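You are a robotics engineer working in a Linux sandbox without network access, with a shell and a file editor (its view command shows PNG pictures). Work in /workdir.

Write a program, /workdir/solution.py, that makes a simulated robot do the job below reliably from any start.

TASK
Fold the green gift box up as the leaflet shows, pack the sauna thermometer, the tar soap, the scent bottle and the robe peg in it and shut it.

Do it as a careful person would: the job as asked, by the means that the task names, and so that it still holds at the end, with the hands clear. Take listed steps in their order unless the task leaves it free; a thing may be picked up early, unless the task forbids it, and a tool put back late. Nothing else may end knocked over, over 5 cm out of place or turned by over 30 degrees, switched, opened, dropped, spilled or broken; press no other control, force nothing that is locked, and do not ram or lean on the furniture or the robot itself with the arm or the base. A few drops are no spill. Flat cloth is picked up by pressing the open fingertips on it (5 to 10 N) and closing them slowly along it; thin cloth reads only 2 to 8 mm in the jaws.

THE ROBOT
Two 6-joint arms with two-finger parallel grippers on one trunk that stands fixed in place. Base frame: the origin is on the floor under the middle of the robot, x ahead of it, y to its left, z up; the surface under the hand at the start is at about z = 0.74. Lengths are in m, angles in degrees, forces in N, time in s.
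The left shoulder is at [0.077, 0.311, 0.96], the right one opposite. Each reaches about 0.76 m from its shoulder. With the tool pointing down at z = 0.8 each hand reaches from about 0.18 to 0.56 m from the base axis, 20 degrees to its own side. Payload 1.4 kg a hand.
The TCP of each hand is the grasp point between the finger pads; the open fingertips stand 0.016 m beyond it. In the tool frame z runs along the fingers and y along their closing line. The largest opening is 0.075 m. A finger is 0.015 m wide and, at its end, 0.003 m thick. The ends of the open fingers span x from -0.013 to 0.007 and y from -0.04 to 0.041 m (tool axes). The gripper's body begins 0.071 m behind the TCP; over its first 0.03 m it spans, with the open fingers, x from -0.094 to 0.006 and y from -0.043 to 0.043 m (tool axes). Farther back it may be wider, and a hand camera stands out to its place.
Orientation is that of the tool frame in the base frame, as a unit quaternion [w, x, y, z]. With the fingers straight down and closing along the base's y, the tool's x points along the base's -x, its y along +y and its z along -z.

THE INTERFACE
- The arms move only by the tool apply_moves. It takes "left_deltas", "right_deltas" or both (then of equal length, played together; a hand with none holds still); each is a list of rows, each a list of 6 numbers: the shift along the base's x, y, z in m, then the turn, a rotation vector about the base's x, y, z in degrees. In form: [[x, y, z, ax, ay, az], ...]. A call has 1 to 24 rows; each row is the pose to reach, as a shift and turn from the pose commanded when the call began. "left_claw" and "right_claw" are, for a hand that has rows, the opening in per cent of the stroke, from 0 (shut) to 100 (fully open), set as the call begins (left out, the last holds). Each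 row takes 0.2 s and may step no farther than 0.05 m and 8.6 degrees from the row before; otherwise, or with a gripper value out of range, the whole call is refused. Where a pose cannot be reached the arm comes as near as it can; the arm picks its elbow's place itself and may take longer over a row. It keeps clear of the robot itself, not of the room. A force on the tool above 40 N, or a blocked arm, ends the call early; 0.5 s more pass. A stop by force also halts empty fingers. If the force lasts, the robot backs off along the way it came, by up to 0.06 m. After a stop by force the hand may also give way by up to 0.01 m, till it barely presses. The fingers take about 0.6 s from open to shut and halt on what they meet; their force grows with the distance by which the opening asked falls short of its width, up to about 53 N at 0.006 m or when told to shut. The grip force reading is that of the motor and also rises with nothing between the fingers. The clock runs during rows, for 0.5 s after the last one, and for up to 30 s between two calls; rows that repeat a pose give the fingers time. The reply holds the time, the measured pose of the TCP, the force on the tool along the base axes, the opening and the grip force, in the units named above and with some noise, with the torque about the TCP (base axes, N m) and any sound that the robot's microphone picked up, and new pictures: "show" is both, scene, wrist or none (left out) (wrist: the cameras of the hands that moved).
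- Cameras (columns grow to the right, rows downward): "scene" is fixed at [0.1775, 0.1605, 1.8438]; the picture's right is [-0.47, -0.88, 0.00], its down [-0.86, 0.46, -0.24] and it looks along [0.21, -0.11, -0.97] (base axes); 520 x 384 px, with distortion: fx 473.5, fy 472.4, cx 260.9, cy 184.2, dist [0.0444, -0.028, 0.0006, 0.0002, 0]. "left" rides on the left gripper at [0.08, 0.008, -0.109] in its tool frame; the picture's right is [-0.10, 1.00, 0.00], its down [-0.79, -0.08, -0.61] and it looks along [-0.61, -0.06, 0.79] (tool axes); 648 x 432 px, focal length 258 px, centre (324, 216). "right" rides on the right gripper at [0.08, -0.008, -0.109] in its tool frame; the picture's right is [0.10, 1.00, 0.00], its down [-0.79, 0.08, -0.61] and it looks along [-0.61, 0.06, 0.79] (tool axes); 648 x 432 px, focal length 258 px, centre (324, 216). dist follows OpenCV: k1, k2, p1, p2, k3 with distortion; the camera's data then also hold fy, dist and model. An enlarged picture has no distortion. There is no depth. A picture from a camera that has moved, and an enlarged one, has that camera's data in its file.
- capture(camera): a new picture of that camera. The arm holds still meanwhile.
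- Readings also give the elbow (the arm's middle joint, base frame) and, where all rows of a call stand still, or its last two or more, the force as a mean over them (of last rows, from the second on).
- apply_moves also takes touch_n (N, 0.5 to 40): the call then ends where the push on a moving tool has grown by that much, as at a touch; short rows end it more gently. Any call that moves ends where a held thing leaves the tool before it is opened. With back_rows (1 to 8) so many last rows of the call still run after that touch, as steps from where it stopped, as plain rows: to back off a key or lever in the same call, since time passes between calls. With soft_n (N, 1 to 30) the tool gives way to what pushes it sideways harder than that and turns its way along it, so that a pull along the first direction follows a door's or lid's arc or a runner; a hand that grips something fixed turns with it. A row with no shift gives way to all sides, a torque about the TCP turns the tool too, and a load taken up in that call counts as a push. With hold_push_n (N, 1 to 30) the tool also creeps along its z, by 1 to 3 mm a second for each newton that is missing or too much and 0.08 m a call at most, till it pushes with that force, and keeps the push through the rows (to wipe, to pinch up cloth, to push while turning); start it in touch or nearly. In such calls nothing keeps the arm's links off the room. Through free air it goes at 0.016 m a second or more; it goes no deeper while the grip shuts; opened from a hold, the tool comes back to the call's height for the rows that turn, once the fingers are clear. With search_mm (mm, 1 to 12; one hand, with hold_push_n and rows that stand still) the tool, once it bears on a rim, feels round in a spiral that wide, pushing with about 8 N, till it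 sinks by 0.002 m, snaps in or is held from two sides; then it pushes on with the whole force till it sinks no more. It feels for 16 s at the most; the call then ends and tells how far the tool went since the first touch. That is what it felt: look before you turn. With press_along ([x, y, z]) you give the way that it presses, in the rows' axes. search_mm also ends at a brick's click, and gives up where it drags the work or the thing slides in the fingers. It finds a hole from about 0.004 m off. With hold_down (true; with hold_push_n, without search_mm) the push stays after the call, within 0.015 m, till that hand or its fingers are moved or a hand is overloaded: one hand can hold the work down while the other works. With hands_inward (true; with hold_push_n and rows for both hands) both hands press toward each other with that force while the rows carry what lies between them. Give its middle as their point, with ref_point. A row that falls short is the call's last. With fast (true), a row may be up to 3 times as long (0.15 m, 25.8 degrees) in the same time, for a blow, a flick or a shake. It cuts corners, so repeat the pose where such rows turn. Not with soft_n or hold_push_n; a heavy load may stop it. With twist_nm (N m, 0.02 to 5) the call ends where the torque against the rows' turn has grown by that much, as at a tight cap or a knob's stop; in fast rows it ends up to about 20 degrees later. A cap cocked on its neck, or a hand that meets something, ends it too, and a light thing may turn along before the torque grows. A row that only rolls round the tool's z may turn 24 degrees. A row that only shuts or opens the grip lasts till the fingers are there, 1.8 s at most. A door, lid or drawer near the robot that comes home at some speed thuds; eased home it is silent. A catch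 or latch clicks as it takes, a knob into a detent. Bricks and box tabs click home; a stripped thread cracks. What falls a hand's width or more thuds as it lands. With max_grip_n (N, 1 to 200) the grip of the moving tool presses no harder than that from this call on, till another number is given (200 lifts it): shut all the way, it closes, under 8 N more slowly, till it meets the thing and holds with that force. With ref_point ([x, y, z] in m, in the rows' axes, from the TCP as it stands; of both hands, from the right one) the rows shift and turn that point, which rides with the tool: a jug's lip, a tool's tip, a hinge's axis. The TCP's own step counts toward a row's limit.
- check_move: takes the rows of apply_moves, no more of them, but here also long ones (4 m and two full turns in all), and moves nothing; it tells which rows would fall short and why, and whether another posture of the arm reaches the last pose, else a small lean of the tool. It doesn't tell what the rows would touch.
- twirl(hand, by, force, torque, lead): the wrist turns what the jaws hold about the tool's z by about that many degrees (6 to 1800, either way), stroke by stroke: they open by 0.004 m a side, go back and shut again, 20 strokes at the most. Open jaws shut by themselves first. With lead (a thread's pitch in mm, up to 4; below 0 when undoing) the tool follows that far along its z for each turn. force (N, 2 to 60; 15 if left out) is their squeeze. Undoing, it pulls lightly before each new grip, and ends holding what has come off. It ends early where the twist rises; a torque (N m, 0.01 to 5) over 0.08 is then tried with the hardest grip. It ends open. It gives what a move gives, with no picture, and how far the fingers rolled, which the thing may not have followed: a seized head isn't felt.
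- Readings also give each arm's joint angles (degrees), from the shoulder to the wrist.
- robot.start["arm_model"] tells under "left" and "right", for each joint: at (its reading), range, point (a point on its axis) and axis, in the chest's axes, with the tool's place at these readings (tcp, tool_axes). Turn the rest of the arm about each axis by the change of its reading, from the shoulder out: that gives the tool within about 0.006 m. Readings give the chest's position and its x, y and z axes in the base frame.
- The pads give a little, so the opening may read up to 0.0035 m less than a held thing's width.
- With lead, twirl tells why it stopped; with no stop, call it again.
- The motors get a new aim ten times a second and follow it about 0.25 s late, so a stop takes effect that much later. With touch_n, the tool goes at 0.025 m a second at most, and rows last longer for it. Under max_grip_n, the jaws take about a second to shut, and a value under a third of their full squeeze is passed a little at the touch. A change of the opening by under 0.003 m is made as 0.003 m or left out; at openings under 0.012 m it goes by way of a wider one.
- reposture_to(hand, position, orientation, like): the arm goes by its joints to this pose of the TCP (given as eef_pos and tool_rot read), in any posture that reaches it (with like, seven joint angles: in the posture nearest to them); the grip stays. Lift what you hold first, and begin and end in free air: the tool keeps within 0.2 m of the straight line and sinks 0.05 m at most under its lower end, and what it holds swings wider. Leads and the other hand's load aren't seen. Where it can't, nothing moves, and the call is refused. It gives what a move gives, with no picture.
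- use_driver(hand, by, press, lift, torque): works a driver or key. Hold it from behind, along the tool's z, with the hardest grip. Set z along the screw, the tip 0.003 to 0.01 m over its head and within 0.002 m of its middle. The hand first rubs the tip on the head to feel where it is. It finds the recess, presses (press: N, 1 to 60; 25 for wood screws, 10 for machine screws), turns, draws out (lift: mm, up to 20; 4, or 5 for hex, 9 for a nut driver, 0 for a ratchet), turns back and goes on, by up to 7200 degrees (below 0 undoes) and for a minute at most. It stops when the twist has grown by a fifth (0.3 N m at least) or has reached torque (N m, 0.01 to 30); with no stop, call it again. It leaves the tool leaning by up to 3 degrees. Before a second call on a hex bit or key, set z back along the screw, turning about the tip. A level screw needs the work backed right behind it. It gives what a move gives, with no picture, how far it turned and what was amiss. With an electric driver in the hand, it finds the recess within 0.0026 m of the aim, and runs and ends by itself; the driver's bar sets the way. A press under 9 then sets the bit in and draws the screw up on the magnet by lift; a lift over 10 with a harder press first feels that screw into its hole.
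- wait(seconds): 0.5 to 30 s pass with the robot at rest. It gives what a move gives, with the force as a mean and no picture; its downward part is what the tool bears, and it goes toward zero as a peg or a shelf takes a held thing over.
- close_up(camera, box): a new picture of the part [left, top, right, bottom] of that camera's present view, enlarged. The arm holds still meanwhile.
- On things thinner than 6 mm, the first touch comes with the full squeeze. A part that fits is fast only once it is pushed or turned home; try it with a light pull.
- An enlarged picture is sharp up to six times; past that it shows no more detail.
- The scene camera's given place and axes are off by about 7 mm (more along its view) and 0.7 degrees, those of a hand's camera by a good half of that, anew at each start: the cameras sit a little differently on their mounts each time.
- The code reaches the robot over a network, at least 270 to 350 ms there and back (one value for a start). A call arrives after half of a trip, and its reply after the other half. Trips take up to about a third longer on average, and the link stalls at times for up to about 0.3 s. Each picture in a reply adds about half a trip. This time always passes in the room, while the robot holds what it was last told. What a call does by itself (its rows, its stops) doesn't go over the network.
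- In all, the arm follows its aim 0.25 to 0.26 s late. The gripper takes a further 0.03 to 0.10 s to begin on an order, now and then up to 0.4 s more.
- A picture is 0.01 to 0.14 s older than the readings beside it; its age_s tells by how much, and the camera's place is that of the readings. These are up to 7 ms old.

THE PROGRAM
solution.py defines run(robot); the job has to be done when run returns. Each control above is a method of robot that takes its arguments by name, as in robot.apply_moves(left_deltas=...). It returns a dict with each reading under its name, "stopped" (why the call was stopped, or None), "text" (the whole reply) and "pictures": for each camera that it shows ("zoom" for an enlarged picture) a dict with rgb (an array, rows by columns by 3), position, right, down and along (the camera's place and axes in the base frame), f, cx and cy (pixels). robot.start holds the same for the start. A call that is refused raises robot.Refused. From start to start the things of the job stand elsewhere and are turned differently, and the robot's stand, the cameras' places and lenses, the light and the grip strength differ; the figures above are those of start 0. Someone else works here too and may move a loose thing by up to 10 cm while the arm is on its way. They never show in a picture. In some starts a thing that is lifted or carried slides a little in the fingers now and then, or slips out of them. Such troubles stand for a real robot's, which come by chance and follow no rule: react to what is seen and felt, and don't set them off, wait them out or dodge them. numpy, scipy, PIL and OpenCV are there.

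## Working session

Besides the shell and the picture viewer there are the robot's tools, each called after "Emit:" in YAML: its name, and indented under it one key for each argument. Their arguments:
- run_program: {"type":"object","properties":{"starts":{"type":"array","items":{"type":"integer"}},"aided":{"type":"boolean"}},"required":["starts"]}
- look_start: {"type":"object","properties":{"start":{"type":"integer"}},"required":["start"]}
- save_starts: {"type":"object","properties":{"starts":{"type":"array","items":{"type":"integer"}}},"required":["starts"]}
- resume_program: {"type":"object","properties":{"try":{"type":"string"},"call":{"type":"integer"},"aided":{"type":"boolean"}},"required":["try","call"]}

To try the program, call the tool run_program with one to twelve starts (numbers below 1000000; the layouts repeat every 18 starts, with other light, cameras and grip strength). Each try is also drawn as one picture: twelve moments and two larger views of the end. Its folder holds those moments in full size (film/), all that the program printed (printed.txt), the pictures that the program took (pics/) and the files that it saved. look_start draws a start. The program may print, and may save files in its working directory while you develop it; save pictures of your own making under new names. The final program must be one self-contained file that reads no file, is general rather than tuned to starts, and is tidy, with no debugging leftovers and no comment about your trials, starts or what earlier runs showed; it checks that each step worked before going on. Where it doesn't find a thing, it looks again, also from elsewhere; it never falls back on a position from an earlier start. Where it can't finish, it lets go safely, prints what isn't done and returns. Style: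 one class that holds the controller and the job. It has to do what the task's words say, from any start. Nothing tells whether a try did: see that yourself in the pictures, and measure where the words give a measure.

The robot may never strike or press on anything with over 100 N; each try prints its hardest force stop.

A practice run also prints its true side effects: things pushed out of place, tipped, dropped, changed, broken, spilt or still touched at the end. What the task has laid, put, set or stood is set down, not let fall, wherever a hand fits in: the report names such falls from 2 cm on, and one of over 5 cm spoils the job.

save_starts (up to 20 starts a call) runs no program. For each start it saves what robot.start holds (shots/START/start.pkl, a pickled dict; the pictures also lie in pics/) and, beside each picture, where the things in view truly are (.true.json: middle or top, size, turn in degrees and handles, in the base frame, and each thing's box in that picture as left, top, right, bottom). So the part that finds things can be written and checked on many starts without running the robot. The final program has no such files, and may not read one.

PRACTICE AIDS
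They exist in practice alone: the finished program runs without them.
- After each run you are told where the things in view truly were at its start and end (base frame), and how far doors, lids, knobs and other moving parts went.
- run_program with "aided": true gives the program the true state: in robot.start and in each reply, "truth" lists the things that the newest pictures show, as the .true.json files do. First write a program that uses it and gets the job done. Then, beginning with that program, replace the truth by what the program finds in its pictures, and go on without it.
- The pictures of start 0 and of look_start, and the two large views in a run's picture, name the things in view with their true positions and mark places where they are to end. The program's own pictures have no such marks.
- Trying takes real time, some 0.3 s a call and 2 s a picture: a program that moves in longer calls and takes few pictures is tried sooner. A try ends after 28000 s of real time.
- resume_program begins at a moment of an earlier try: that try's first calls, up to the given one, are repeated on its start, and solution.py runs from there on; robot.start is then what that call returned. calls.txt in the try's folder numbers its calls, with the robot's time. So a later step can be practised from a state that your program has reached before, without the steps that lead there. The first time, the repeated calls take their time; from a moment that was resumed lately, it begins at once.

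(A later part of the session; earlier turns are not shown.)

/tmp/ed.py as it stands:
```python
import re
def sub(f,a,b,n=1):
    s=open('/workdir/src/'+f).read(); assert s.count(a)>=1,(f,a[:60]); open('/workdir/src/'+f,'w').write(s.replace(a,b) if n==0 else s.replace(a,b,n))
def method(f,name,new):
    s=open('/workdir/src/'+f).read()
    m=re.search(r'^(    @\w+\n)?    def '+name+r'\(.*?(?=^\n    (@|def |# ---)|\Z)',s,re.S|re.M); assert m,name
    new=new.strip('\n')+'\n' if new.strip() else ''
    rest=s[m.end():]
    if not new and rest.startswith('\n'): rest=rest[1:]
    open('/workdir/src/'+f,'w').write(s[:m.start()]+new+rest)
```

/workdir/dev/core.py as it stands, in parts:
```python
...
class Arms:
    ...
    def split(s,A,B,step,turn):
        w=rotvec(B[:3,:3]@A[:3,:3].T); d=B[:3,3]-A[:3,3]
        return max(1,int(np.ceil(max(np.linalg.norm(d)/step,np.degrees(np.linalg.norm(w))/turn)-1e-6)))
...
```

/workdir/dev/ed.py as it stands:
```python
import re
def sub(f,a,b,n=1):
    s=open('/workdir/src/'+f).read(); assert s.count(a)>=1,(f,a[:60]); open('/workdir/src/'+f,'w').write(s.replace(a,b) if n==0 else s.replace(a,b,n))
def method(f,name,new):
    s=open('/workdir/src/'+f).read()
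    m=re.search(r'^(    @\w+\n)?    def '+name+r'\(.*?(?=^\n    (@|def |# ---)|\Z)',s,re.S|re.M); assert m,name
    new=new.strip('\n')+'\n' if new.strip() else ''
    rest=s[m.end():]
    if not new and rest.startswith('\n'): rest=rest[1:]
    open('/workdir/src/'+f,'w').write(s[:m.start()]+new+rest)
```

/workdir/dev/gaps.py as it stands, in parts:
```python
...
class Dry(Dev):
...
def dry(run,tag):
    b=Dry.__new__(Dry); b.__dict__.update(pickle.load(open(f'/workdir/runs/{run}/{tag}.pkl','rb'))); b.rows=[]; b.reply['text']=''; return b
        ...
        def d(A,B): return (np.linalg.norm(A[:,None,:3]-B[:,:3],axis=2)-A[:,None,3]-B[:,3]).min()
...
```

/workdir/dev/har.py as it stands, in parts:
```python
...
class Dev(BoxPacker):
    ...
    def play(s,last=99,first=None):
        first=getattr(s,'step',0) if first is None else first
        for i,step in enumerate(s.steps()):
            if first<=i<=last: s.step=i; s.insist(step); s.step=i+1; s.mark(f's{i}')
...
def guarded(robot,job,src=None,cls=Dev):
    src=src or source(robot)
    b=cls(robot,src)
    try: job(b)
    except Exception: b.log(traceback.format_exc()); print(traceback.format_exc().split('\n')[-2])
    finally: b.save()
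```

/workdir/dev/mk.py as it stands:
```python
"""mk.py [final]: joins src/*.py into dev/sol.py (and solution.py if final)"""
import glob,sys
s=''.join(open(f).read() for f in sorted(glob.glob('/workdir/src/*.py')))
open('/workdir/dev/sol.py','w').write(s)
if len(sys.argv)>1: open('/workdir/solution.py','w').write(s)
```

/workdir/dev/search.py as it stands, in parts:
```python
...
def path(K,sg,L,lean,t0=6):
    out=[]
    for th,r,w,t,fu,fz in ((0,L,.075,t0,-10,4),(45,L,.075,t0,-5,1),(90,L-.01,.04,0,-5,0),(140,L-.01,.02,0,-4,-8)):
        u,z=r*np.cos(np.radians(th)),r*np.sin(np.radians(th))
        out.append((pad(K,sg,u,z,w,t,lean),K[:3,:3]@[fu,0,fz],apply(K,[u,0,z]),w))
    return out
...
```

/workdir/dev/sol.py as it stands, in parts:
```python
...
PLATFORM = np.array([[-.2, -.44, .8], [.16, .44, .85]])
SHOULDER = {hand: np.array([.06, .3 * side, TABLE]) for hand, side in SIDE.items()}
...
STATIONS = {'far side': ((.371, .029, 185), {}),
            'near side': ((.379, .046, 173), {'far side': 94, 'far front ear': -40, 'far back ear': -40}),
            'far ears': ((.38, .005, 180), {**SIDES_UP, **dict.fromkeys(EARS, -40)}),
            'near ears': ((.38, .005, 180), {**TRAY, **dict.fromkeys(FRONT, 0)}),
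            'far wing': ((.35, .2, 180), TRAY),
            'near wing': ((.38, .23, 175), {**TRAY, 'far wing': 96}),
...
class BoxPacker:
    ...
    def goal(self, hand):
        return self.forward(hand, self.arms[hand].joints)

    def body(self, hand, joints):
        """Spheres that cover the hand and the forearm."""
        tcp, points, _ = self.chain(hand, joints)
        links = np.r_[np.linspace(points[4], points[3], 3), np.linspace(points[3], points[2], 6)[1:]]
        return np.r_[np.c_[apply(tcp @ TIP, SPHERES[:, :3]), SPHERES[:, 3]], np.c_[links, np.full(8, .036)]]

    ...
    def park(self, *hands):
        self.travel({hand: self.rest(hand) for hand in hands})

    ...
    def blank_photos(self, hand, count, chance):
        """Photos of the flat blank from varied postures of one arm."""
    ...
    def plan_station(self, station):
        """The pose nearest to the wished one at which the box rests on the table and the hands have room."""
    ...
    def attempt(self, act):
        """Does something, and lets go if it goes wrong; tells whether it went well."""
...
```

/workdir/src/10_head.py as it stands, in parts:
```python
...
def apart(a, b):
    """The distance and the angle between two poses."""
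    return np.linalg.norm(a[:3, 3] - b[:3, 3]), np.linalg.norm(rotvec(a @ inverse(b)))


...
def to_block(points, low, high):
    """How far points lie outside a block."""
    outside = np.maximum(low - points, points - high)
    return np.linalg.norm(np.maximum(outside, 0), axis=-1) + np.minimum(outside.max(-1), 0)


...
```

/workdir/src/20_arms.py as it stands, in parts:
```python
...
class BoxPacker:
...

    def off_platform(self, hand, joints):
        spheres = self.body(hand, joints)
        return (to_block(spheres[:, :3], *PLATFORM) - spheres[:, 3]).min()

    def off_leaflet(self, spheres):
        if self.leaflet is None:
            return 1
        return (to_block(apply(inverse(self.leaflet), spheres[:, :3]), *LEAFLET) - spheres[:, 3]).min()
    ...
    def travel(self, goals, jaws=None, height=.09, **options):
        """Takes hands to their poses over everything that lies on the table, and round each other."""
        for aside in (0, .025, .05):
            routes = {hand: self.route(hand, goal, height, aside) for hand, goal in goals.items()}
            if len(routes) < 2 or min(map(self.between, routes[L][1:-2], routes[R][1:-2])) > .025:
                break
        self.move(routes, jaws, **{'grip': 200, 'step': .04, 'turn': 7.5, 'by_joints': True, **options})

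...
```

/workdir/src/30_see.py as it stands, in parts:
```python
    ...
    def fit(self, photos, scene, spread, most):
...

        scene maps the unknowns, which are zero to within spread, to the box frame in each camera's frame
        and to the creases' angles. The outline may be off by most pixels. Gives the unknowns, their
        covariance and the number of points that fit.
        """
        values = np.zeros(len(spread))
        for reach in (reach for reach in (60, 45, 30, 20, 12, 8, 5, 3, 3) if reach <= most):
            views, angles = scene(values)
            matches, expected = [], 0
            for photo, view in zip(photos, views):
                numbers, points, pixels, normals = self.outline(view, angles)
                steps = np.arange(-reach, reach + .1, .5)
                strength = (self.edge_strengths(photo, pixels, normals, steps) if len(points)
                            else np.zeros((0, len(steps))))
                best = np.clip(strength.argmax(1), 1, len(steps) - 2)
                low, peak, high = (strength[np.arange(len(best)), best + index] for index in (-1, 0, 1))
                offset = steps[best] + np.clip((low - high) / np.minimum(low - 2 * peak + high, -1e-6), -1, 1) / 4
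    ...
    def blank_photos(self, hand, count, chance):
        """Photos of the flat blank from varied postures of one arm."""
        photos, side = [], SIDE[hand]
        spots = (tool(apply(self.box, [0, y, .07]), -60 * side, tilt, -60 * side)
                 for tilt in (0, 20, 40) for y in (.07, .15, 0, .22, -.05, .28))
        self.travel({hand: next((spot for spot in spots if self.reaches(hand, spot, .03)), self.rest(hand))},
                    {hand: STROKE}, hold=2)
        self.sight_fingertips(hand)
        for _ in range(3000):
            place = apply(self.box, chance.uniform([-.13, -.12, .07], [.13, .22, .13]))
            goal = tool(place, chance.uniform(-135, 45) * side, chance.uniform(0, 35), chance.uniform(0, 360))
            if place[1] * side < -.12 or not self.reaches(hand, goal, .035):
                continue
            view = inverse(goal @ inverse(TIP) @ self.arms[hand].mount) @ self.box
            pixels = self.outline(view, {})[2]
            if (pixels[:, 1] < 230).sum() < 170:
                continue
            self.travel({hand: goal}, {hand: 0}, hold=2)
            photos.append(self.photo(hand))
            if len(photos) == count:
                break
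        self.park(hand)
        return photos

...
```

```bash
cd /workdir; cat > /tmp/t.py <<'E'
from gaps import *
from keys import *
b=dry('101_start17','end')
b.sight_fingertips=lambda h:None
b.park(L,R); b.rows=[]
def col(b,h,q):
    S=b.body(h,q); d=np.linalg.norm(S[:,:2]-SHOULDER[h][:2],axis=1)-S[:,3]; d[S[:,2]<.85]=9; d[S[:,2]>1.08]=9
    return d.min(),d.argmin(),S[d.argmin(),2]
def photo(h):
    T=b.goal(h); c=[col(b,L,r[1][L]) for r in b.rows]
    print(T[:3,3].round(3), len(b.rows), [int(x[0]*1000) for x in c][:10], c[-1][1:], b.arms[L].joints.round())
    b.rows=[]
b.photo=photo
b.blank_photos(L,10,np.random.default_rng(0))
print(len(SPHERES), b.arms[L].points)
E
tools/py /tmp/t.py; cat dev/keys.py
```

```text
[0.349 0.172 0.843] 33 [167, 169, 171, 173, 175, 176, 177, 178, 178, 178] ((48), (0.9192904349343998)) [ 24.  -2. 138.  17. 102.  55.]
[0.246 0.229 0.87 ] 14 [209, 198, 188, 179, 171, 164, 158, 152, 148, 145] ((48), (1.0214853568327327)) [ -3.  10. 125.  61.  72.  36.]
[0.236 0.242 0.833] 9 [143, 135, 127, 120, 113, 106, 106, 106, 106] ((48), (0.9726012923214649)) [  5.   3. 135.  47.  84.  30.]
[0.215 0.332 0.837] 9 [106, 86, 68, 53, 42, 34, 34, 34, 34] ((47), (0.9530496624128442)) [-10. -17. 148.  41.  91.  -2.]
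[0.437 0.17  0.84 ] 14 [34, 54, 76, 98, 121, 145, 168, 192, 216, 240] ((47), (0.9391898884031042)) [ 27.  22. 109.  29.  99. -34.]
[0.376 0.214 0.853] 19 [264, 255, 248, 241, 235, 231, 228, 226, 223, 221] ((48), (0.9852185178842046)) [  8.  23. 103.  54.  86.  41.]
[0.38  0.095 0.826] 14 [242, 237, 233, 231, 229, 228, 229, 231, 234, 239] ((47), (0.9276746657204309)) [ 34.  25. 106.  34.  93.  -4.]
[0.437 0.156 0.857] 14 [242, 244, 248, 253, 259, 267, 276, 285, 295, 306] ((47), (0.9713501210394999)) [ 24.  29.  92.  50.  86. -55.]
[0.249 0.148 0.831] 24 [318, 298, 278, 260, 244, 229, 217, 207, 200, 191] ((9), (0.8939580667682454)) [ 37.   5. 130.  47. 101.  81.]
[0.43  0.188 0.844] 19 [185, 196, 208, 221, 225, 225, 226, 228, 231, 236] ((47), (0.981162374068973)) [ 17.  46.  70.  71.  87. -14.]
52 [[0.0602 0.2998 0.919 ]
 [0.0802 0.2987 0.9599]
 [0.063  0.2996 1.2233]
 [0.3148 0.2865 1.2302]
 [0.3541 0.2844 1.1562]
 [0.3146 0.2867 1.1209]]
from gaps import *
def rows_of(b,station,angles,act):
    """aims (hand, pose in box frame, wrench in box frame, where) of an action"""
    b.box=on_table(*STATIONS[station][0]); b.angles=dict.fromkeys(PANELS,0.); b.angles.update(STATIONS[station][1]); b.angles.update(angles); b.rows=[]; lf=b.leaflet; b.leaflet=None
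    for h in SIDE: b.arms[h].joints=b.solve(h,b.rest(h))
    out=[]; mv=b.move
    def move(ways,*a,**k):
        if 'travel' not in where():
            for h,w in ways.items():
                for aim in w:
                    T,F=aim if isinstance(aim,tuple) else (aim,np.zeros(6))
                    out.append((h,inverse(b.box)@T,(F.reshape(2,3)@b.box[:3,:3]).ravel(),where()))
        mv(ways,*a,**k)
    b.move=move; act(); del b.move; b.leaflet=lf
    return out
def plat(b,h,q):
    s=b.body(h,q); return (to_block(s[:,:3],np.array([-.2,-.44,.8]),np.array([.16,.44,.85]))-s[:,3]).min()
def leaf(b,h,q):
    s=b.body(h,q); return (to_block(apply(inverse(b.leaflet),s[:,:3]),*LEAFLET)-s[:,3]).min()
def margins(b,rows,B):
    o=[]
    for h,T,F,w in rows:
        q=b.solve(h,B@T,spare=3,give=0)
        if q is None: o.append((-.1,-.1,-.1)); continue
        F=(F.reshape(2,3)@B[:3,:3].T).ravel(); c=cmdq(b,h,q,F)
        o.append((plat(b,h,c),leaf(b,h,q),(155-q[2])/1000))
    return np.array(o)
ACTS={'far side':lambda b:[({},lambda:b.nip('far side',*EDGES['far side'].nip)),({'far side':13},lambda:b.sweep('far side',160))],
 'near side':lambda b:[({},lambda:b.nip('near side',*EDGES['near side'].nip)),({'near side':13},lambda:b.sweep('near side',160))],
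 'far ears':lambda b:[({k:-42},partial(b.fold_ear,k)) for k in ('far front ear','far back ear')]+[({'far side':a},partial(b.nudge,'far side')) for a in (80,96)],
 'near ears':lambda b:[({k:-42},partial(b.fold_ear,k)) for k in ('near front ear','near back ear')]+[({'near side':a},partial(b.nudge,'near side')) for a in (80,96)],
 'far wing':lambda b:[({},lambda:b.nip('far wing',*EDGES['far wing'].nip)),({'far wing':13},lambda:b.sweep('far wing',165))],
 'near wing':lambda b:[({},lambda:b.nip('near wing',*EDGES['near wing'].nip)),({'near wing':13},lambda:b.sweep('near wing',165)),({},lambda:b.nip('flap',*EDGES['flap'].nip)),({'flap':13},lambda:b.sweep('flap',100))]}
```

```bash
cd /workdir; cat > /tmp/e.py <<'E'
from ed import *
method('20_arms.py','off_platform','''
    def off_platform(self, hand, joints):
        """How far a hand is from the robot's platform and from its own shoulder."""
        centres, radii = np.split(self.body(hand, joints), [3], 1)
        shoulder = np.linalg.norm(centres - SHOULDER[hand] - Z * .19, axis=1) - .062
        return (np.minimum(to_block(centres, *PLATFORM), shoulder) - radii[:, 0]).min()
''')
sub('30_see.py','''            self.travel({hand: goal}, {hand: 0}, hold=2)
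            photos.append(self.photo(hand))
''','''            if self.attempt(partial(self.travel, {hand: goal}, {hand: 0}, hold=2)):
                photos.append(self.photo(hand))
''')
sub('30_see.py',"matches, expected = [], 0","matches = []")
E
tools/py /tmp/e.py; python3 dev/mk.py; sed -n '/^def smoke/,$p' dev/keys.py dev/*.py | head -50; grep -l "def smoke" dev/*.py
```

```text
def smoke(run,tag,limit=.012):
    b=dry(run,tag); b.stations={n:b.plan_station(n) for n in STATIONS}; print('==',run,{k:(*v[:2,3].round(3),round(heading(v[:,0]))) for k,v in b.stations.items()})
    sl=b.slide_blank
    def slide(t): sl(t); b.box=blend(b.box,t,1) if apart(b.box,t)[0]<.05 else b.box
    b.slide_blank=slide
    for i,step in enumerate(b.steps()):
        if i<b.step: continue
        b.rows=[]
        try: step()
        except Exception as e: print('  step',i,'FAILED',traceback.format_exc()[-600:]); break
        b.rows=b.rows[::2]
        for k,v in b.report(lambda w:'>'.join([x for x in w.split('>') if not x.startswith(('achieve','lam','<lam',':','fold_edge','fold:','fold_ears','act','step','travel','close_lid','fold_front','place_box')) and x and '<' not in x][:2])).items():
            if v.min()<limit: print('  step',i,k,(v*1000).round())
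"""development harness: logging, truth, checkpoints"""
import sys, pickle, time, os, traceback
sys.path.insert(0,'/workdir/dev')
from sol import *
np.set_printoptions(precision=4,suppress=True,linewidth=200,formatter={'int':str})
TN={'front wall':'front wall','wall top':'wall top','inner wall':'inner wall','back wall':'back wall','lid':'lid','lid flap':'flap'}
for a,b in (('right','near'),('left','far')):
    for k in ('side','front ear','back ear'): TN[f'{a} {k}']=f'{b} {k}'
    TN[f'{a} lid wing']=f'{b} wing'
def short(k): return 'front' if k=='front wall' else ''.join(w[0] for w in k.split()) if ' ' in k else k
class Wrap:
    def __init__(s,robot): s._r=robot; s.n=0; s.start=robot.start; s.Refused=robot.Refused; s.truth={}; s.fresh=set(); s.f=open('log.txt','w'); s.t=robot.start.get('t',0); s.note(robot.start)
    def note(s,r):
        T=r.get('truth') or []
        if T: s.fresh=set()
        for t in T: k=t['name'].replace('green gift box ',''); s.truth[k]=t; s.fresh.add(k)
        s.t=r.get('t',s.t)
    def log(s,*a): print(f'[{s.n} {s.t:.0f}s]',*a,file=s.f,flush=True)
    def __getattr__(s,k):
        f=getattr(s._r,k)
        def g(**a):
            s.n+=1; r=f(**a); s.note(r)
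            if k in('apply_moves','wait','reposture_to'):
                ex=[l for l in r['text'].split('\n') if not l.startswith(('t:','left_','right_','chest','left joints','right joints','stops so far'))]
                if ex: s.log('TEXT',ex,'rows',len(a.get('left_deltas',a.get('right_deltas',[]))),where())
            return r
        return g
def where(): return '>'.join(f'{f.name}:{f.lineno}' for f in traceback.extract_stack() if f.filename.endswith('sol.py') and f.name not in('send','move','go','run','attempt','insist'))
class Dev(BoxPacker):
    def __init__(s,robot,src=None):
        w=Wrap(robot); s.shots=[]; s.W=np.eye(4)
        if src:
            d=pickle.load(open(f'/workdir/runs/{src}.pkl','rb')); w.n=d.pop('_n'); t=d.pop('_truth'); t.update(w.truth); w.truth=t
            s.__dict__.update(d); s.robot=w
        else: super().__init__(w)
    def log(s,*a): s.robot.log(*a)
    def mark(s,tag):
dev/gaps.py
```

```bash
cd /workdir; cat > /tmp/t.py <<'E'
from gaps import *
for run in ('101_start0','101_start3','101_start15'):
    b=dry(run,'s2'); old=b.stations
    new={n:b.plan_station(n) for n in STATIONS}
    print(run,[(n,(1000*(new[n]-old[n])[:2,3]).round(),round(apart(new[n],old[n])[1])) for n in new if apart(new[n],old[n])[0]>1e-4])
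E
tools/py /tmp/t.py
cat > solution.py <<'E'
import sys; sys.path.insert(0,'/workdir/dev')
from har import *
def run(robot): guarded(robot, lambda b:b.play())
E
```

```text
101_start0 []
101_start3 []
101_start15 []
```

Emit:
run_program:
  starts: [4,5,6,7,8,9,11,12,13,16,17]
  aided: true

```text
start 4: the program did not end by itself; ended at 137 s after 60 calls; force stops 0; side effects: none; picture: runs/104_start4/film.png
truly, at the start (base frame, m): green gift box middle [0.392, -0.123, 0.741], turned 171.0 degrees; sauna thermometer middle [0.467, 0.199, 0.752], turned -40.0 degrees; green gift box inside top [0.392, -0.125, 0.743], turned 171.0 degrees; tar soap middle [0.35, 0.219, 0.752], turned 15.0 degrees; scent bottle middle [0.566, -0.317, 0.752], turned 102.0 degrees; robe peg middle [0.469, -0.534, 0.755], turned 0.0 degrees; green gift box right front ear middle [0.284, 0.002, 0.741], turned to -0.0 degrees (shut 90.0, open 0.0); green gift box right side middle [0.268, -0.104, 0.741], turned to 0.0 degrees (shut 90.0, open 0.0); green gift box front wall middle [0.408, -0.019, 0.741], turned to -0.0 degrees (shut 90.0, open 0.0); green gift box wall top middle [0.412, 0.008, 0.741], turned to -0.0 degrees (shut 90.0, open 0.0); green gift box inner wall middle [0.416, 0.035, 0.741], turned to -0.0 degrees (shut 90.0, open 0.0); green gift box lid flap middle [0.347, -0.422, 0.741], turned to 0.0 degrees (shut 90.0, open 0.0); green gift box right back ear middle [0.252, -0.208, 0.741], turned to 0.0 degrees (shut 90.0, open 0.0); green gift box right lid wing middle [0.246, -0.313, 0.741], turned to 0.0 degrees (shut 90.0, open 0.0); green gift box back wall middle [0.376, -0.228, 0.741], turned to -0.0 degrees (shut 90.0, open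 0.0); green gift box lid middle [0.361, -0.327, 0.741], turned to 0.0 degrees (shut 90.0, open 0.0)
truly, at the end (base frame, m): green gift box middle [0.392, -0.123, 0.741], turned 171.0 degrees; sauna thermometer middle [0.467, 0.199, 0.752], turned -40.0 degrees; green gift box inside top [0.392, -0.125, 0.743], turned 171.0 degrees; tar soap middle [0.35, 0.219, 0.752], turned 15.0 degrees; scent bottle middle [0.566, -0.317, 0.752], turned 102.0 degrees; robe peg middle [0.469, -0.534, 0.755], turned 0.0 degrees; green gift box lid flap middle [0.347, -0.422, 0.741], turned to 0.0 degrees (shut 90.0, open 0.0); green gift box lid middle [0.361, -0.327, 0.741], turned to 0.0 degrees (shut 90.0, open 0.0); green gift box right lid wing middle [0.246, -0.313, 0.741], turned to 0.0 degrees (shut 90.0, open 0.0); green gift box left lid wing middle [0.475, -0.348, 0.741], turned to 0.0 degrees (shut 90.0, open 0.0); green gift box back wall middle [0.376, -0.228, 0.741], turned to -0.0 degrees (shut 90.0, open 0.0); green gift box right back ear middle [0.252, -0.208, 0.741], turned to 0.0 degrees (shut 90.0, open 0.0); green gift box left back ear middle [0.5, -0.246, 0.741], turned to 0.0 degrees (shut 90.0, open 0.0); green gift box right side middle [0.268, -0.104, 0.741], turned to 0.0 degrees (shut 90.0, open 0.0); green gift box left side middle [0.516, -0.142, 0.741], turned to 0.0 degrees (shut 90.0, open 0.0)
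truly, parts that move: green gift box right front ear turns from 90 (shut) to 0 (open) degrees: -0 at the start, -0 to -0 on the way, -0 at the end; green gift box right side turns from 90 (shut) to 0 (open) degrees: 0 at the start, 0 to 0 on the way, 0 at the end; green gift box front wall turns from 90 (shut) to 0 (open) degrees: -0 at the start, -0 to -0 on the way, -0 at the end; green gift box wall top turns from 90 (shut) to 0 (open) degrees: -0 at the start, -0 to -0 on the way, -0 at the end; green gift box inner wall turns from 90 (shut) to 0 (open) degrees: -0 at the start, -0 to -0 on the way, -0 at the end; green gift box lid flap turns from 90 (shut) to 0 (open) degrees: 0 at the start, 0 to 0 on the way, 0 at the end; green gift box right back ear turns from 90 (shut) to 0 (open) degrees: 0 at the start, 0 to 0 on the way, 0 at the end; green gift box right lid wing turns from 90 (shut) to 0 (open) degrees: 0 at the start, 0 to 0 on the way, 0 at the end

start 5: the program ran to its end; ended at 1139 s after 502 calls; force stops 0; side effects: none; picture: runs/104_start5/film.png
truly, at the start (base frame, m): green gift box middle [0.439, 0.141, 0.741], turned 165.0 degrees; sauna thermometer middle [0.452, 0.487, 0.752], turned 131.0 degrees; green gift box inside top [0.438, 0.139, 0.743], turned 165.0 degrees; tar soap middle [0.348, 0.497, 0.752], turned -70.0 degrees; scent bottle middle [0.321, -0.305, 0.752], turned -9.0 degrees; robe peg middle [0.514, -0.332, 0.755], turned -39.0 degrees; green gift box right side middle [0.318, 0.174, 0.741], turned to 0.0 degrees (shut 90.0, open 0.0); green gift box right front ear middle [0.346, 0.278, 0.741], turned to -0.0 degrees (shut 90.0, open 0.0); green gift box right lid wing middle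 [0.272, -0.03, 0.741], turned to 0.0 degrees (shut 90.0, open 0.0); green gift box front wall middle [0.467, 0.243, 0.741], turned to -0.0 degrees (shut 90.0, open 0.0); green gift box right back ear middle [0.29, 0.073, 0.741], turned to 0.0 degrees (shut 90.0, open 0.0); green gift box wall top middle [0.474, 0.269, 0.741], turned to -0.0 degrees (shut 90.0, open 0.0); green gift box inner wall middle [0.481, 0.295, 0.741], turned to -0.0 degrees (shut 90.0, open 0.0); green gift box lid middle [0.384, -0.058, 0.741], turned to 0.0 degrees (shut 90.0, open 0.0); green gift box lid flap middle [0.358, -0.151, 0.741], turned to 0.0 degrees (shut 90.0, open 0.0); green gift box back wall middle [0.411, 0.039, 0.741], turned to -0.0 degrees (shut 90.0, open 0.0)
truly, at the end (base frame, m): green gift box middle [0.363, 0.002, 0.741], turned 180.0 degrees; green gift box inside top [0.363, 0.001, 0.743], turned 180.0 degrees; scent bottle middle [0.301, -0.002, 0.755], turned 90.0 degrees; green gift box lid flap middle [0.362, -0.291, 0.758], turned to 58.7 degrees (shut 90.0, open 0.0); green gift box lid middle [0.363, -0.204, 0.742], turned to -0.1 degrees (shut 90.0, open 0.0); green gift box left lid wing middle [0.457, -0.207, 0.76], turned to 99.8 degrees (shut 90.0, open 0.0)
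truly, parts that move: green gift box right side turns from 90 (shut) to 0 (open) degrees: 0 at the start, 0 to 160.3 on the way, 91.5 at the end; green gift box right front ear turns from 90 (shut) to 0 (open) degrees: -0 at the start, -76.5 to 160.3 on the way, 89.6 at the end; green gift box right lid wing turns from 90 (shut) to 0 (open) degrees: 0 at the start, 0 to 165.8 on the way, 95.6 at the end; green gift box front wall turns from 90 (shut) to 0 (open) degrees: -0 at the start, -1 to 90.6 on the way, 89.5 at the end; green gift box right back ear turns from 90 (shut) to 0 (open) degrees: 0 at the start, -76.5 to 161.1 on the way, 90.6 at the end; green gift box wall top turns from 90 (shut) to 0 (open) degrees: -0 at the start, -0.2 to 97.6 on the way, 81.4 at the end; green gift box inner wall turns from 90 (shut) to 0 (open) degrees: -0 at the start, -0.8 to 109.4 on the way, 97.7 at the end; green gift box lid turns from 90 (shut) to 0 (open) degrees: 0 at the start, -0.2 to 1.1 on the way, -0.1 at the end
sol.Unfinished: the robe peg is nowhere to be seen

start 6: the program did not end by itself; ended at 151 s after 64 calls; force stops 0; side effects: none; picture: runs/104_start6/film.png
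truly, at the start (base frame, m): green gift box middle [0.339, 0.028, 0.741], turned -161.0 degrees; sauna thermometer middle [0.472, 0.338, 0.752], turned 115.0 degrees; green gift box inside top [0.339, 0.026, 0.743], turned -161.0 degrees; tar soap middle [0.53, 0.205, 0.752], turned -64.0 degrees; scent bottle middle [0.543, -0.381, 0.752], turned 51.0 degrees; robe peg middle [0.35, -0.356, 0.755], turned -102.0 degrees; green gift box right back ear middle [0.255, -0.113, 0.741], turned to 0.0 degrees (shut 90.0, open 0.0); green gift box back wall middle [0.373, -0.072, 0.741], turned to -0.0 degrees (shut 90.0, open 0.0); green gift box right lid wing middle [0.298, -0.208, 0.741], turned to 0.0 degrees (shut 90.0, open 0.0); green gift box lid middle [0.406, -0.167, 0.741], turned to 0.0 degrees (shut 90.0, open 0.0); green gift box right side middle [0.22, -0.013, 0.741], turned to 0.0 degrees (shut 90.0, open 0.0); green gift box lid flap middle [0.438, -0.258, 0.741], turned to 0.0 degrees (shut 90.0, open 0.0); green gift box left back ear middle [0.492, -0.031, 0.741], turned to 0.0 degrees (shut 90.0, open 0.0); green gift box left lid wing middle [0.516, -0.132, 0.741], turned to 0.0 degrees (shut 90.0, open 0.0); green gift box left side middle [0.457, 0.069, 0.741], turned to 0.0 degrees (shut 90.0, open 0.0); green gift box right front ear middle [0.185, 0.088, 0.741], turned to -0.0 degrees (shut 90.0, open 0.0)
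truly, at the end (base frame, m): green gift box middle [0.339, 0.028, 0.741], turned -161.0 degrees; sauna thermometer middle [0.472, 0.338, 0.752], turned 115.0 degrees; green gift box inside top [0.339, 0.026, 0.743], turned -161.0 degrees; tar soap middle [0.53, 0.205, 0.752], turned -64.0 degrees; scent bottle middle [0.543, -0.381, 0.752], turned 51.0 degrees; robe peg middle [0.35, -0.356, 0.755], turned -102.0 degrees; green gift box right lid wing middle [0.298, -0.208, 0.741], turned to 0.0 degrees (shut 90.0, open 0.0); green gift box lid flap middle [0.438, -0.258, 0.741], turned to 0.0 degrees (shut 90.0, open 0.0); green gift box inner wall middle [0.286, 0.179, 0.741], turned to -0.0 degrees (shut 90.0, open 0.0); green gift box wall top middle [0.295, 0.154, 0.741], turned to -0.0 degrees (shut 90.0, open 0.0); green gift box left front ear middle [0.422, 0.17, 0.741], turned to -0.0 degrees (shut 90.0, open 0.0); green gift box lid middle [0.406, -0.167, 0.741], turned to 0.0 degrees (shut 90.0, open 0.0); green gift box front wall middle [0.304, 0.128, 0.741], turned to -0.0 degrees (shut 90.0, open 0.0); green gift box right back ear middle [0.255, -0.113, 0.741], turned to 0.0 degrees (shut 90.0, open 0.0); green gift box right front ear middle [0.185, 0.088, 0.741], turned to -0.0 degrees (shut 90.0, open 0.0); green gift box back wall middle [0.373, -0.072, 0.741], turned to -0.0 degrees (shut 90.0, open 0.0)
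truly, parts that move: green gift box right back ear turns from 90 (shut) to 0 (open) degrees: 0 at the start, 0 to 0 on the way, 0 at the end; green gift box back wall turns from 90 (shut) to 0 (open) degrees: -0 at the start, -0 to -0 on the way, -0 at the end; green gift box right lid wing turns from 90 (shut) to 0 (open) degrees: 0 at the start, 0 to 0 on the way, 0 at the end; green gift box lid turns from 90 (shut) to 0 (open) degrees: 0 at the start, 0 to 0 on the way, 0 at the end; green gift box right side turns from 90 (shut) to 0 (open) degrees: 0 at the start, 0 to 0 on the way, 0 at the end; green gift box lid flap turns from 90 (shut) to 0 (open) degrees: 0 at the start, 0 to 0 on the way, 0 at the end; green gift box left back ear turns from 90 (shut) to 0 (open) degrees: 0 at the start, 0 to 0 on the way, 0 at the end; green gift box left lid wing turns from 90 (shut) to 0 (open) degrees: 0 at the start, 0 to 0 on the way, 0 at the end

start 7: the program ran to its end; ended at 1483 s after 724 calls; force stops 7, the hardest at 40 N; side effects: none; picture: runs/104_start7/film.png
truly, at the start (base frame, m): green gift box middle [0.347, 0.041, 0.741], turned -173.0 degrees; sauna thermometer middle [0.426, 0.404, 0.752], turned -173.0 degrees; green gift box inside top [0.347, 0.04, 0.743], turned -173.0 degrees; tar soap middle [0.325, 0.31, 0.752], turned -125.0 degrees; scent bottle middle [0.332, -0.353, 0.752], turned 179.0 degrees; robe peg middle [0.576, -0.272, 0.755], turned 136.0 degrees; green gift box back wall middle [0.359, -0.064, 0.741], turned to -0.0 degrees (shut 90.0, open 0.0); green gift box lid middle [0.37, -0.164, 0.741], turned to 0.0 degrees (shut 90.0, open 0.0); green gift box right back ear middle [0.234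, -0.078, 0.741], turned to 0.0 degrees (shut 90.0, open 0.0); green gift box right lid wing middle [0.256, -0.18, 0.741], turned to 0.0 degrees (shut 90.0, open 0.0); green gift box front wall middle [0.334, 0.146, 0.741], turned to -0.0 degrees (shut 90.0, open 0.0); green gift box wall top middle [0.331, 0.174, 0.741], turned to -0.0 degrees (shut 90.0, open 0.0); green gift box inner wall middle [0.328, 0.2, 0.741], turned to -0.0 degrees (shut 90.0, open 0.0); green gift box lid flap middle [0.381, -0.259, 0.741], turned to 0.0 degrees (shut 90.0, open 0.0); green gift box right front ear middle [0.21, 0.134, 0.741], turned to -0.0 degrees (shut 90.0, open 0.0); green gift box right side middle [0.222, 0.027, 0.741], turned to 0.0 degrees (shut 90.0, open 0.0)
truly, at the end (base frame, m): green gift box middle [0.344, 0.059, 0.742], turned 167.0 degrees; sauna thermometer middle [0.426, 0.404, 0.752], turned -173.0 degrees; green gift box inside top [0.344, 0.058, 0.743], turned 167.0 degrees; scent bottle middle [0.311, -0.477, 0.752], turned 143.0 degrees; robe peg middle [0.448, -0.459, 0.755], turned 171.0 degrees; green gift box front wall middle [0.368, 0.162, 0.742], turned to 0.1 degrees (shut 90.0, open 0.0); green gift box wall top middle [0.374, 0.189, 0.742], turned to 0.0 degrees (shut 90.0, open 0.0); green gift box lid middle [0.298, -0.142, 0.742], turned to -0.0 degrees (shut 90.0, open 0.0); green gift box inner wall middle [0.38, 0.215, 0.742], turned to 0.1 degrees (shut 90.0, open 0.0); green gift box lid flap middle [0.277, -0.235, 0.742], turned to 0.1 degrees (shut 90.0, open 0.0); green gift box left front ear middle [0.484, 0.137, 0.759], turned to -5.9 degrees (shut 90.0, open 0.0); green gift box back wall middle [0.321, -0.044, 0.742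], turned to -0.0 degrees (shut 90.0, open 0.0); green gift box right lid wing middle [0.185, -0.119, 0.742], turned to 1.4 degrees (shut 90.0, open 0.0); green gift box left lid wing middle [0.41, -0.171, 0.742], turned to 0.1 degrees (shut 90.0, open 0.0); green gift box right front ear middle [0.246, 0.192, 0.742], turned to 1.0 degrees (shut 90.0, open 0.0); green gift box left side middle [0.457, 0.033, 0.761], turned to 52.9 degrees (shut 90.0, open 0.0)
truly, parts that move: green gift box back wall turns from 90 (shut) to 0 (open) degrees: -0 at the start, -1.5 to 0.4 on the way, -0 at the end; green gift box lid turns from 90 (shut) to 0 (open) degrees: 0 at the start, -0.5 to 0.8 on the way, -0 at the end; green gift box right back ear turns from 90 (shut) to 0 (open) degrees: 0 at the start, 0 to 1 on the way, 1 at the end; green gift box right lid wing turns from 90 (shut) to 0 (open) degrees: 0 at the start, 0 to 1.5 on the way, 1.4 at the end; green gift box front wall turns from 90 (shut) to 0 (open) degrees: -0 at the start, -0.5 to 0.1 on the way, 0.1 at the end; green gift box wall top turns from 90 (shut) to 0 (open) degrees: -0 at the start, -0.2 to -0 on the way, 0 at the end; green gift box inner wall turns from 90 (shut) to 0 (open) degrees: -0 at the start, -0 to 0.2 on the way, 0.1 at the end; green gift box lid flap turns from 90 (shut) to 0 (open) degrees: 0 at the start, 0 to 0.1 on the way, 0.1 at the end
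sol.Unfinished: the near side is not folded up

start 8: the program ran to its end; ended at 1350 s after 585 calls; force stops 0; side effects: none; picture: runs/104_start8/film.png
truly, at the start (base frame, m): green gift box middle [0.41, 0.033, 0.741], turned -175.0 degrees; sauna thermometer middle [0.527, 0.305, 0.752], turned -162.0 degrees; green gift box inside top [0.41, 0.031, 0.743], turned -175.0 degrees; tar soap middle [0.351, 0.326, 0.752], turned 142.0 degrees; scent bottle middle [0.442, -0.377, 0.752], turned 161.0 degrees; robe peg middle [0.246, -0.259, 0.755], turned -102.0 degrees; green gift box wall top middle [0.398, 0.166, 0.741], turned to -0.0 degrees (shut 90.0, open 0.0); green gift box inner wall middle [0.395, 0.193, 0.741], turned to -0.0 degrees (shut 90.0, open 0.0); green gift box front wall middle [0.4, 0.139, 0.741], turned to -0.0 degrees (shut 90.0, open 0.0); green gift box right front ear middle [0.275, 0.129, 0.741], turned to -0.0 degrees (shut 90.0, open 0.0); green gift box right side middle [0.285, 0.022, 0.741], turned to 0.0 degrees (shut 90.0, open 0.0); green gift box right back ear middle [0.294, -0.083, 0.741], turned to 0.0 degrees (shut 90.0, open 0.0); green gift box left front ear middle [0.525, 0.151, 0.741], turned to -0.0 degrees (shut 90.0, open 0.0); green gift box right lid wing middle [0.314, -0.186, 0.741], turned to 0.0 degrees (shut 90.0, open 0.0); green gift box left side middle [0.535, 0.044, 0.741], turned to 0.0 degrees (shut 90.0, open 0.0); green gift box back wall middle [0.419, -0.072, 0.741], turned to -0.0 degrees (shut 90.0, open 0.0)
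truly, at the end (base frame, m): green gift box middle [0.337, 0.008, 0.741], turned -179.0 degrees; green gift box wall top middle [0.336, 0.086, 0.789], turned to 93.5 degrees (shut 90.0, open 0.0); green gift box front wall middle [0.336, 0.09, 0.766], turned to 89.4 degrees (shut 90.0, open 0.0); green gift box inner wall middle [0.336, 0.083, 0.766], turned to 85.7 degrees (shut 90.0, open 0.0); green gift box back wall middle [0.339, -0.075, 0.766], turned to 87.6 degrees (shut 90.0, open 0.0); green gift box lid flap middle [0.336, 0.078, 0.764], turned to 85.0 degrees (shut 90.0, open 0.0); green gift box lid middle [0.338, 0.001, 0.786], turned to 94.7 degrees (shut 90.0, open 0.0)
truly, parts that move: green gift box wall top turns from 90 (shut) to 0 (open) degrees: -0 at the start, -0.3 to 97.4 on the way, 93.5 at the end; green gift box inner wall turns from 90 (shut) to 0 (open) degrees: -0 at the start, -1.3 to 111 on the way, 85.7 at the end; green gift box front wall turns from 90 (shut) to 0 (open) degrees: -0 at the start, -0.6 to 90.6 on the way, 89.4 at the end; green gift box right front ear turns from 90 (shut) to 0 (open) degrees: -0 at the start, -76.2 to 162.3 on the way, 89.6 at the end; green gift box right side turns from 90 (shut) to 0 (open) degrees: 0 at the start, 0 to 160.2 on the way, 90.5 at the end; green gift box right back ear turns from 90 (shut) to 0 (open) degrees: 0 at the start, -76.1 to 162.1 on the way, 89.5 at the end; green gift box left front ear turns from 90 (shut) to 0 (open) degrees: -0 at the start, -76.8 to 161 on the way, 89.6 at the end; green gift box right lid wing turns from 90 (shut) to 0 (open) degrees: 0 at the start, 0 to 162.8 on the way, 93.9 at the end

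start 9: the program did not end by itself; ended at 133 s after 60 calls; force stops 0; side effects: none; picture: runs/104_start9/film.png
truly, at the start (base frame, m): green gift box middle [0.319, -0.081, 0.741], turned -179.0 degrees; sauna thermometer middle [0.419, 0.393, 0.752], turned -154.0 degrees; green gift box inside top [0.319, -0.083, 0.743], turned -179.0 degrees; tar soap middle [0.307, 0.306, 0.752], turned -5.0 degrees; scent bottle middle [0.532, -0.308, 0.752], turned -69.0 degrees; robe peg middle [0.352, -0.49, 0.755], turned -126.0 degrees; green gift box wall top middle [0.316, 0.052, 0.741], turned to -0.0 degrees (shut 90.0, open 0.0); green gift box front wall middle [0.317, 0.025, 0.741], turned to -0.0 degrees (shut 90.0, open 0.0); green gift box inner wall middle [0.315, 0.079, 0.741], turned to 0.0 degrees (shut 90.0, open 0.0); green gift box right front ear middle [0.191, 0.023, 0.741], turned to -0.0 degrees (shut 90.0, open 0.0); green gift box back wall middle [0.322, -0.187, 0.741], turned to -0.0 degrees (shut 90.0, open 0.0); green gift box lid middle [0.325, -0.287, 0.741], turned to 0.0 degrees (shut 90.0, open 0.0); green gift box right side middle [0.194, -0.084, 0.741], turned to 0.0 degrees (shut 90.0, open 0.0); green gift box left front ear middle [0.442, 0.029, 0.741], turned to -0.0 degrees (shut 90.0, open 0.0); green gift box left back ear middle [0.447, -0.183, 0.741], turned to 0.0 degrees (shut 90.0, open 0.0); green gift box right back ear middle [0.197, -0.19, 0.741], turned to 0.0 degrees (shut 90.0, open 0.0)
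truly, at the end (base frame, m): green gift box middle [0.319, -0.081, 0.741], turned -179.0 degrees; sauna thermometer middle [0.419, 0.393, 0.752], turned -154.0 degrees; green gift box inside top [0.319, -0.083, 0.743], turned -179.0 degrees; tar soap middle [0.307, 0.306, 0.752], turned -5.0 degrees; scent bottle middle [0.532, -0.308, 0.752], turned -69.0 degrees; robe peg middle [0.352, -0.49, 0.755], turned -126.0 degrees; green gift box lid flap middle [0.327, -0.383, 0.741], turned to 0.0 degrees (shut 90.0, open 0.0); green gift box lid middle [0.325, -0.287, 0.741], turned to 0.0 degrees (shut 90.0, open 0.0); green gift box right lid wing middle [0.209, -0.293, 0.741], turned to 0.0 degrees (shut 90.0, open 0.0); green gift box left lid wing middle [0.44, -0.288, 0.741], turned to 0.0 degrees (shut 90.0, open 0.0); green gift box back wall middle [0.322, -0.187, 0.741], turned to -0.0 degrees (shut 90.0, open 0.0); green gift box right back ear middle [0.197, -0.19, 0.741], turned to 0.0 degrees (shut 90.0, open 0.0); green gift box left back ear middle [0.447, -0.183, 0.741], turned to 0.0 degrees (shut 90.0, open 0.0); green gift box inner wall middle [0.315, 0.079, 0.741], turned to 0.0 degrees (shut 90.0, open 0.0); green gift box right side middle [0.194, -0.084, 0.741], turned to 0.0 degrees (shut 90.0, open 0.0); green gift box wall top middle [0.316, 0.052, 0.741], turned to -0.0 degrees (shut 90.0, open 0.0)
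truly, parts that move: green gift box wall top turns from 90 (shut) to 0 (open) degrees: -0 at the start, -0 to -0 on the way, -0 at the end; green gift box front wall turns from 90 (shut) to 0 (open) degrees: -0 at the start, -0 to -0 on the way, -0 at the end; green gift box inner wall turns from 90 (shut) to 0 (open) degrees: 0 at the start, 0 to 0 on the way, 0 at the end; green gift box right front ear turns from 90 (shut) to 0 (open) degrees: -0 at the start, -0 to -0 on the way, -0 at the end; green gift box back wall turns from 90 (shut) to 0 (open) degrees: -0 at the start, -0 to -0 on the way, -0 at the end; green gift box lid turns from 90 (shut) to 0 (open) degrees: 0 at the start, 0 to 0 on the way, 0 at the end; green gift box right side turns from 90 (shut) to 0 (open) degrees: 0 at the start, 0 to 0 on the way, 0 at the end; green gift box left front ear turns from 90 (shut) to 0 (open) degrees: -0 at the start, -0 to -0 on the way, -0 at the end

start 11: the program ran to its end; ended at 1238 s after 534 calls; force stops 0; side effects: none; picture: runs/104_start11/film.png
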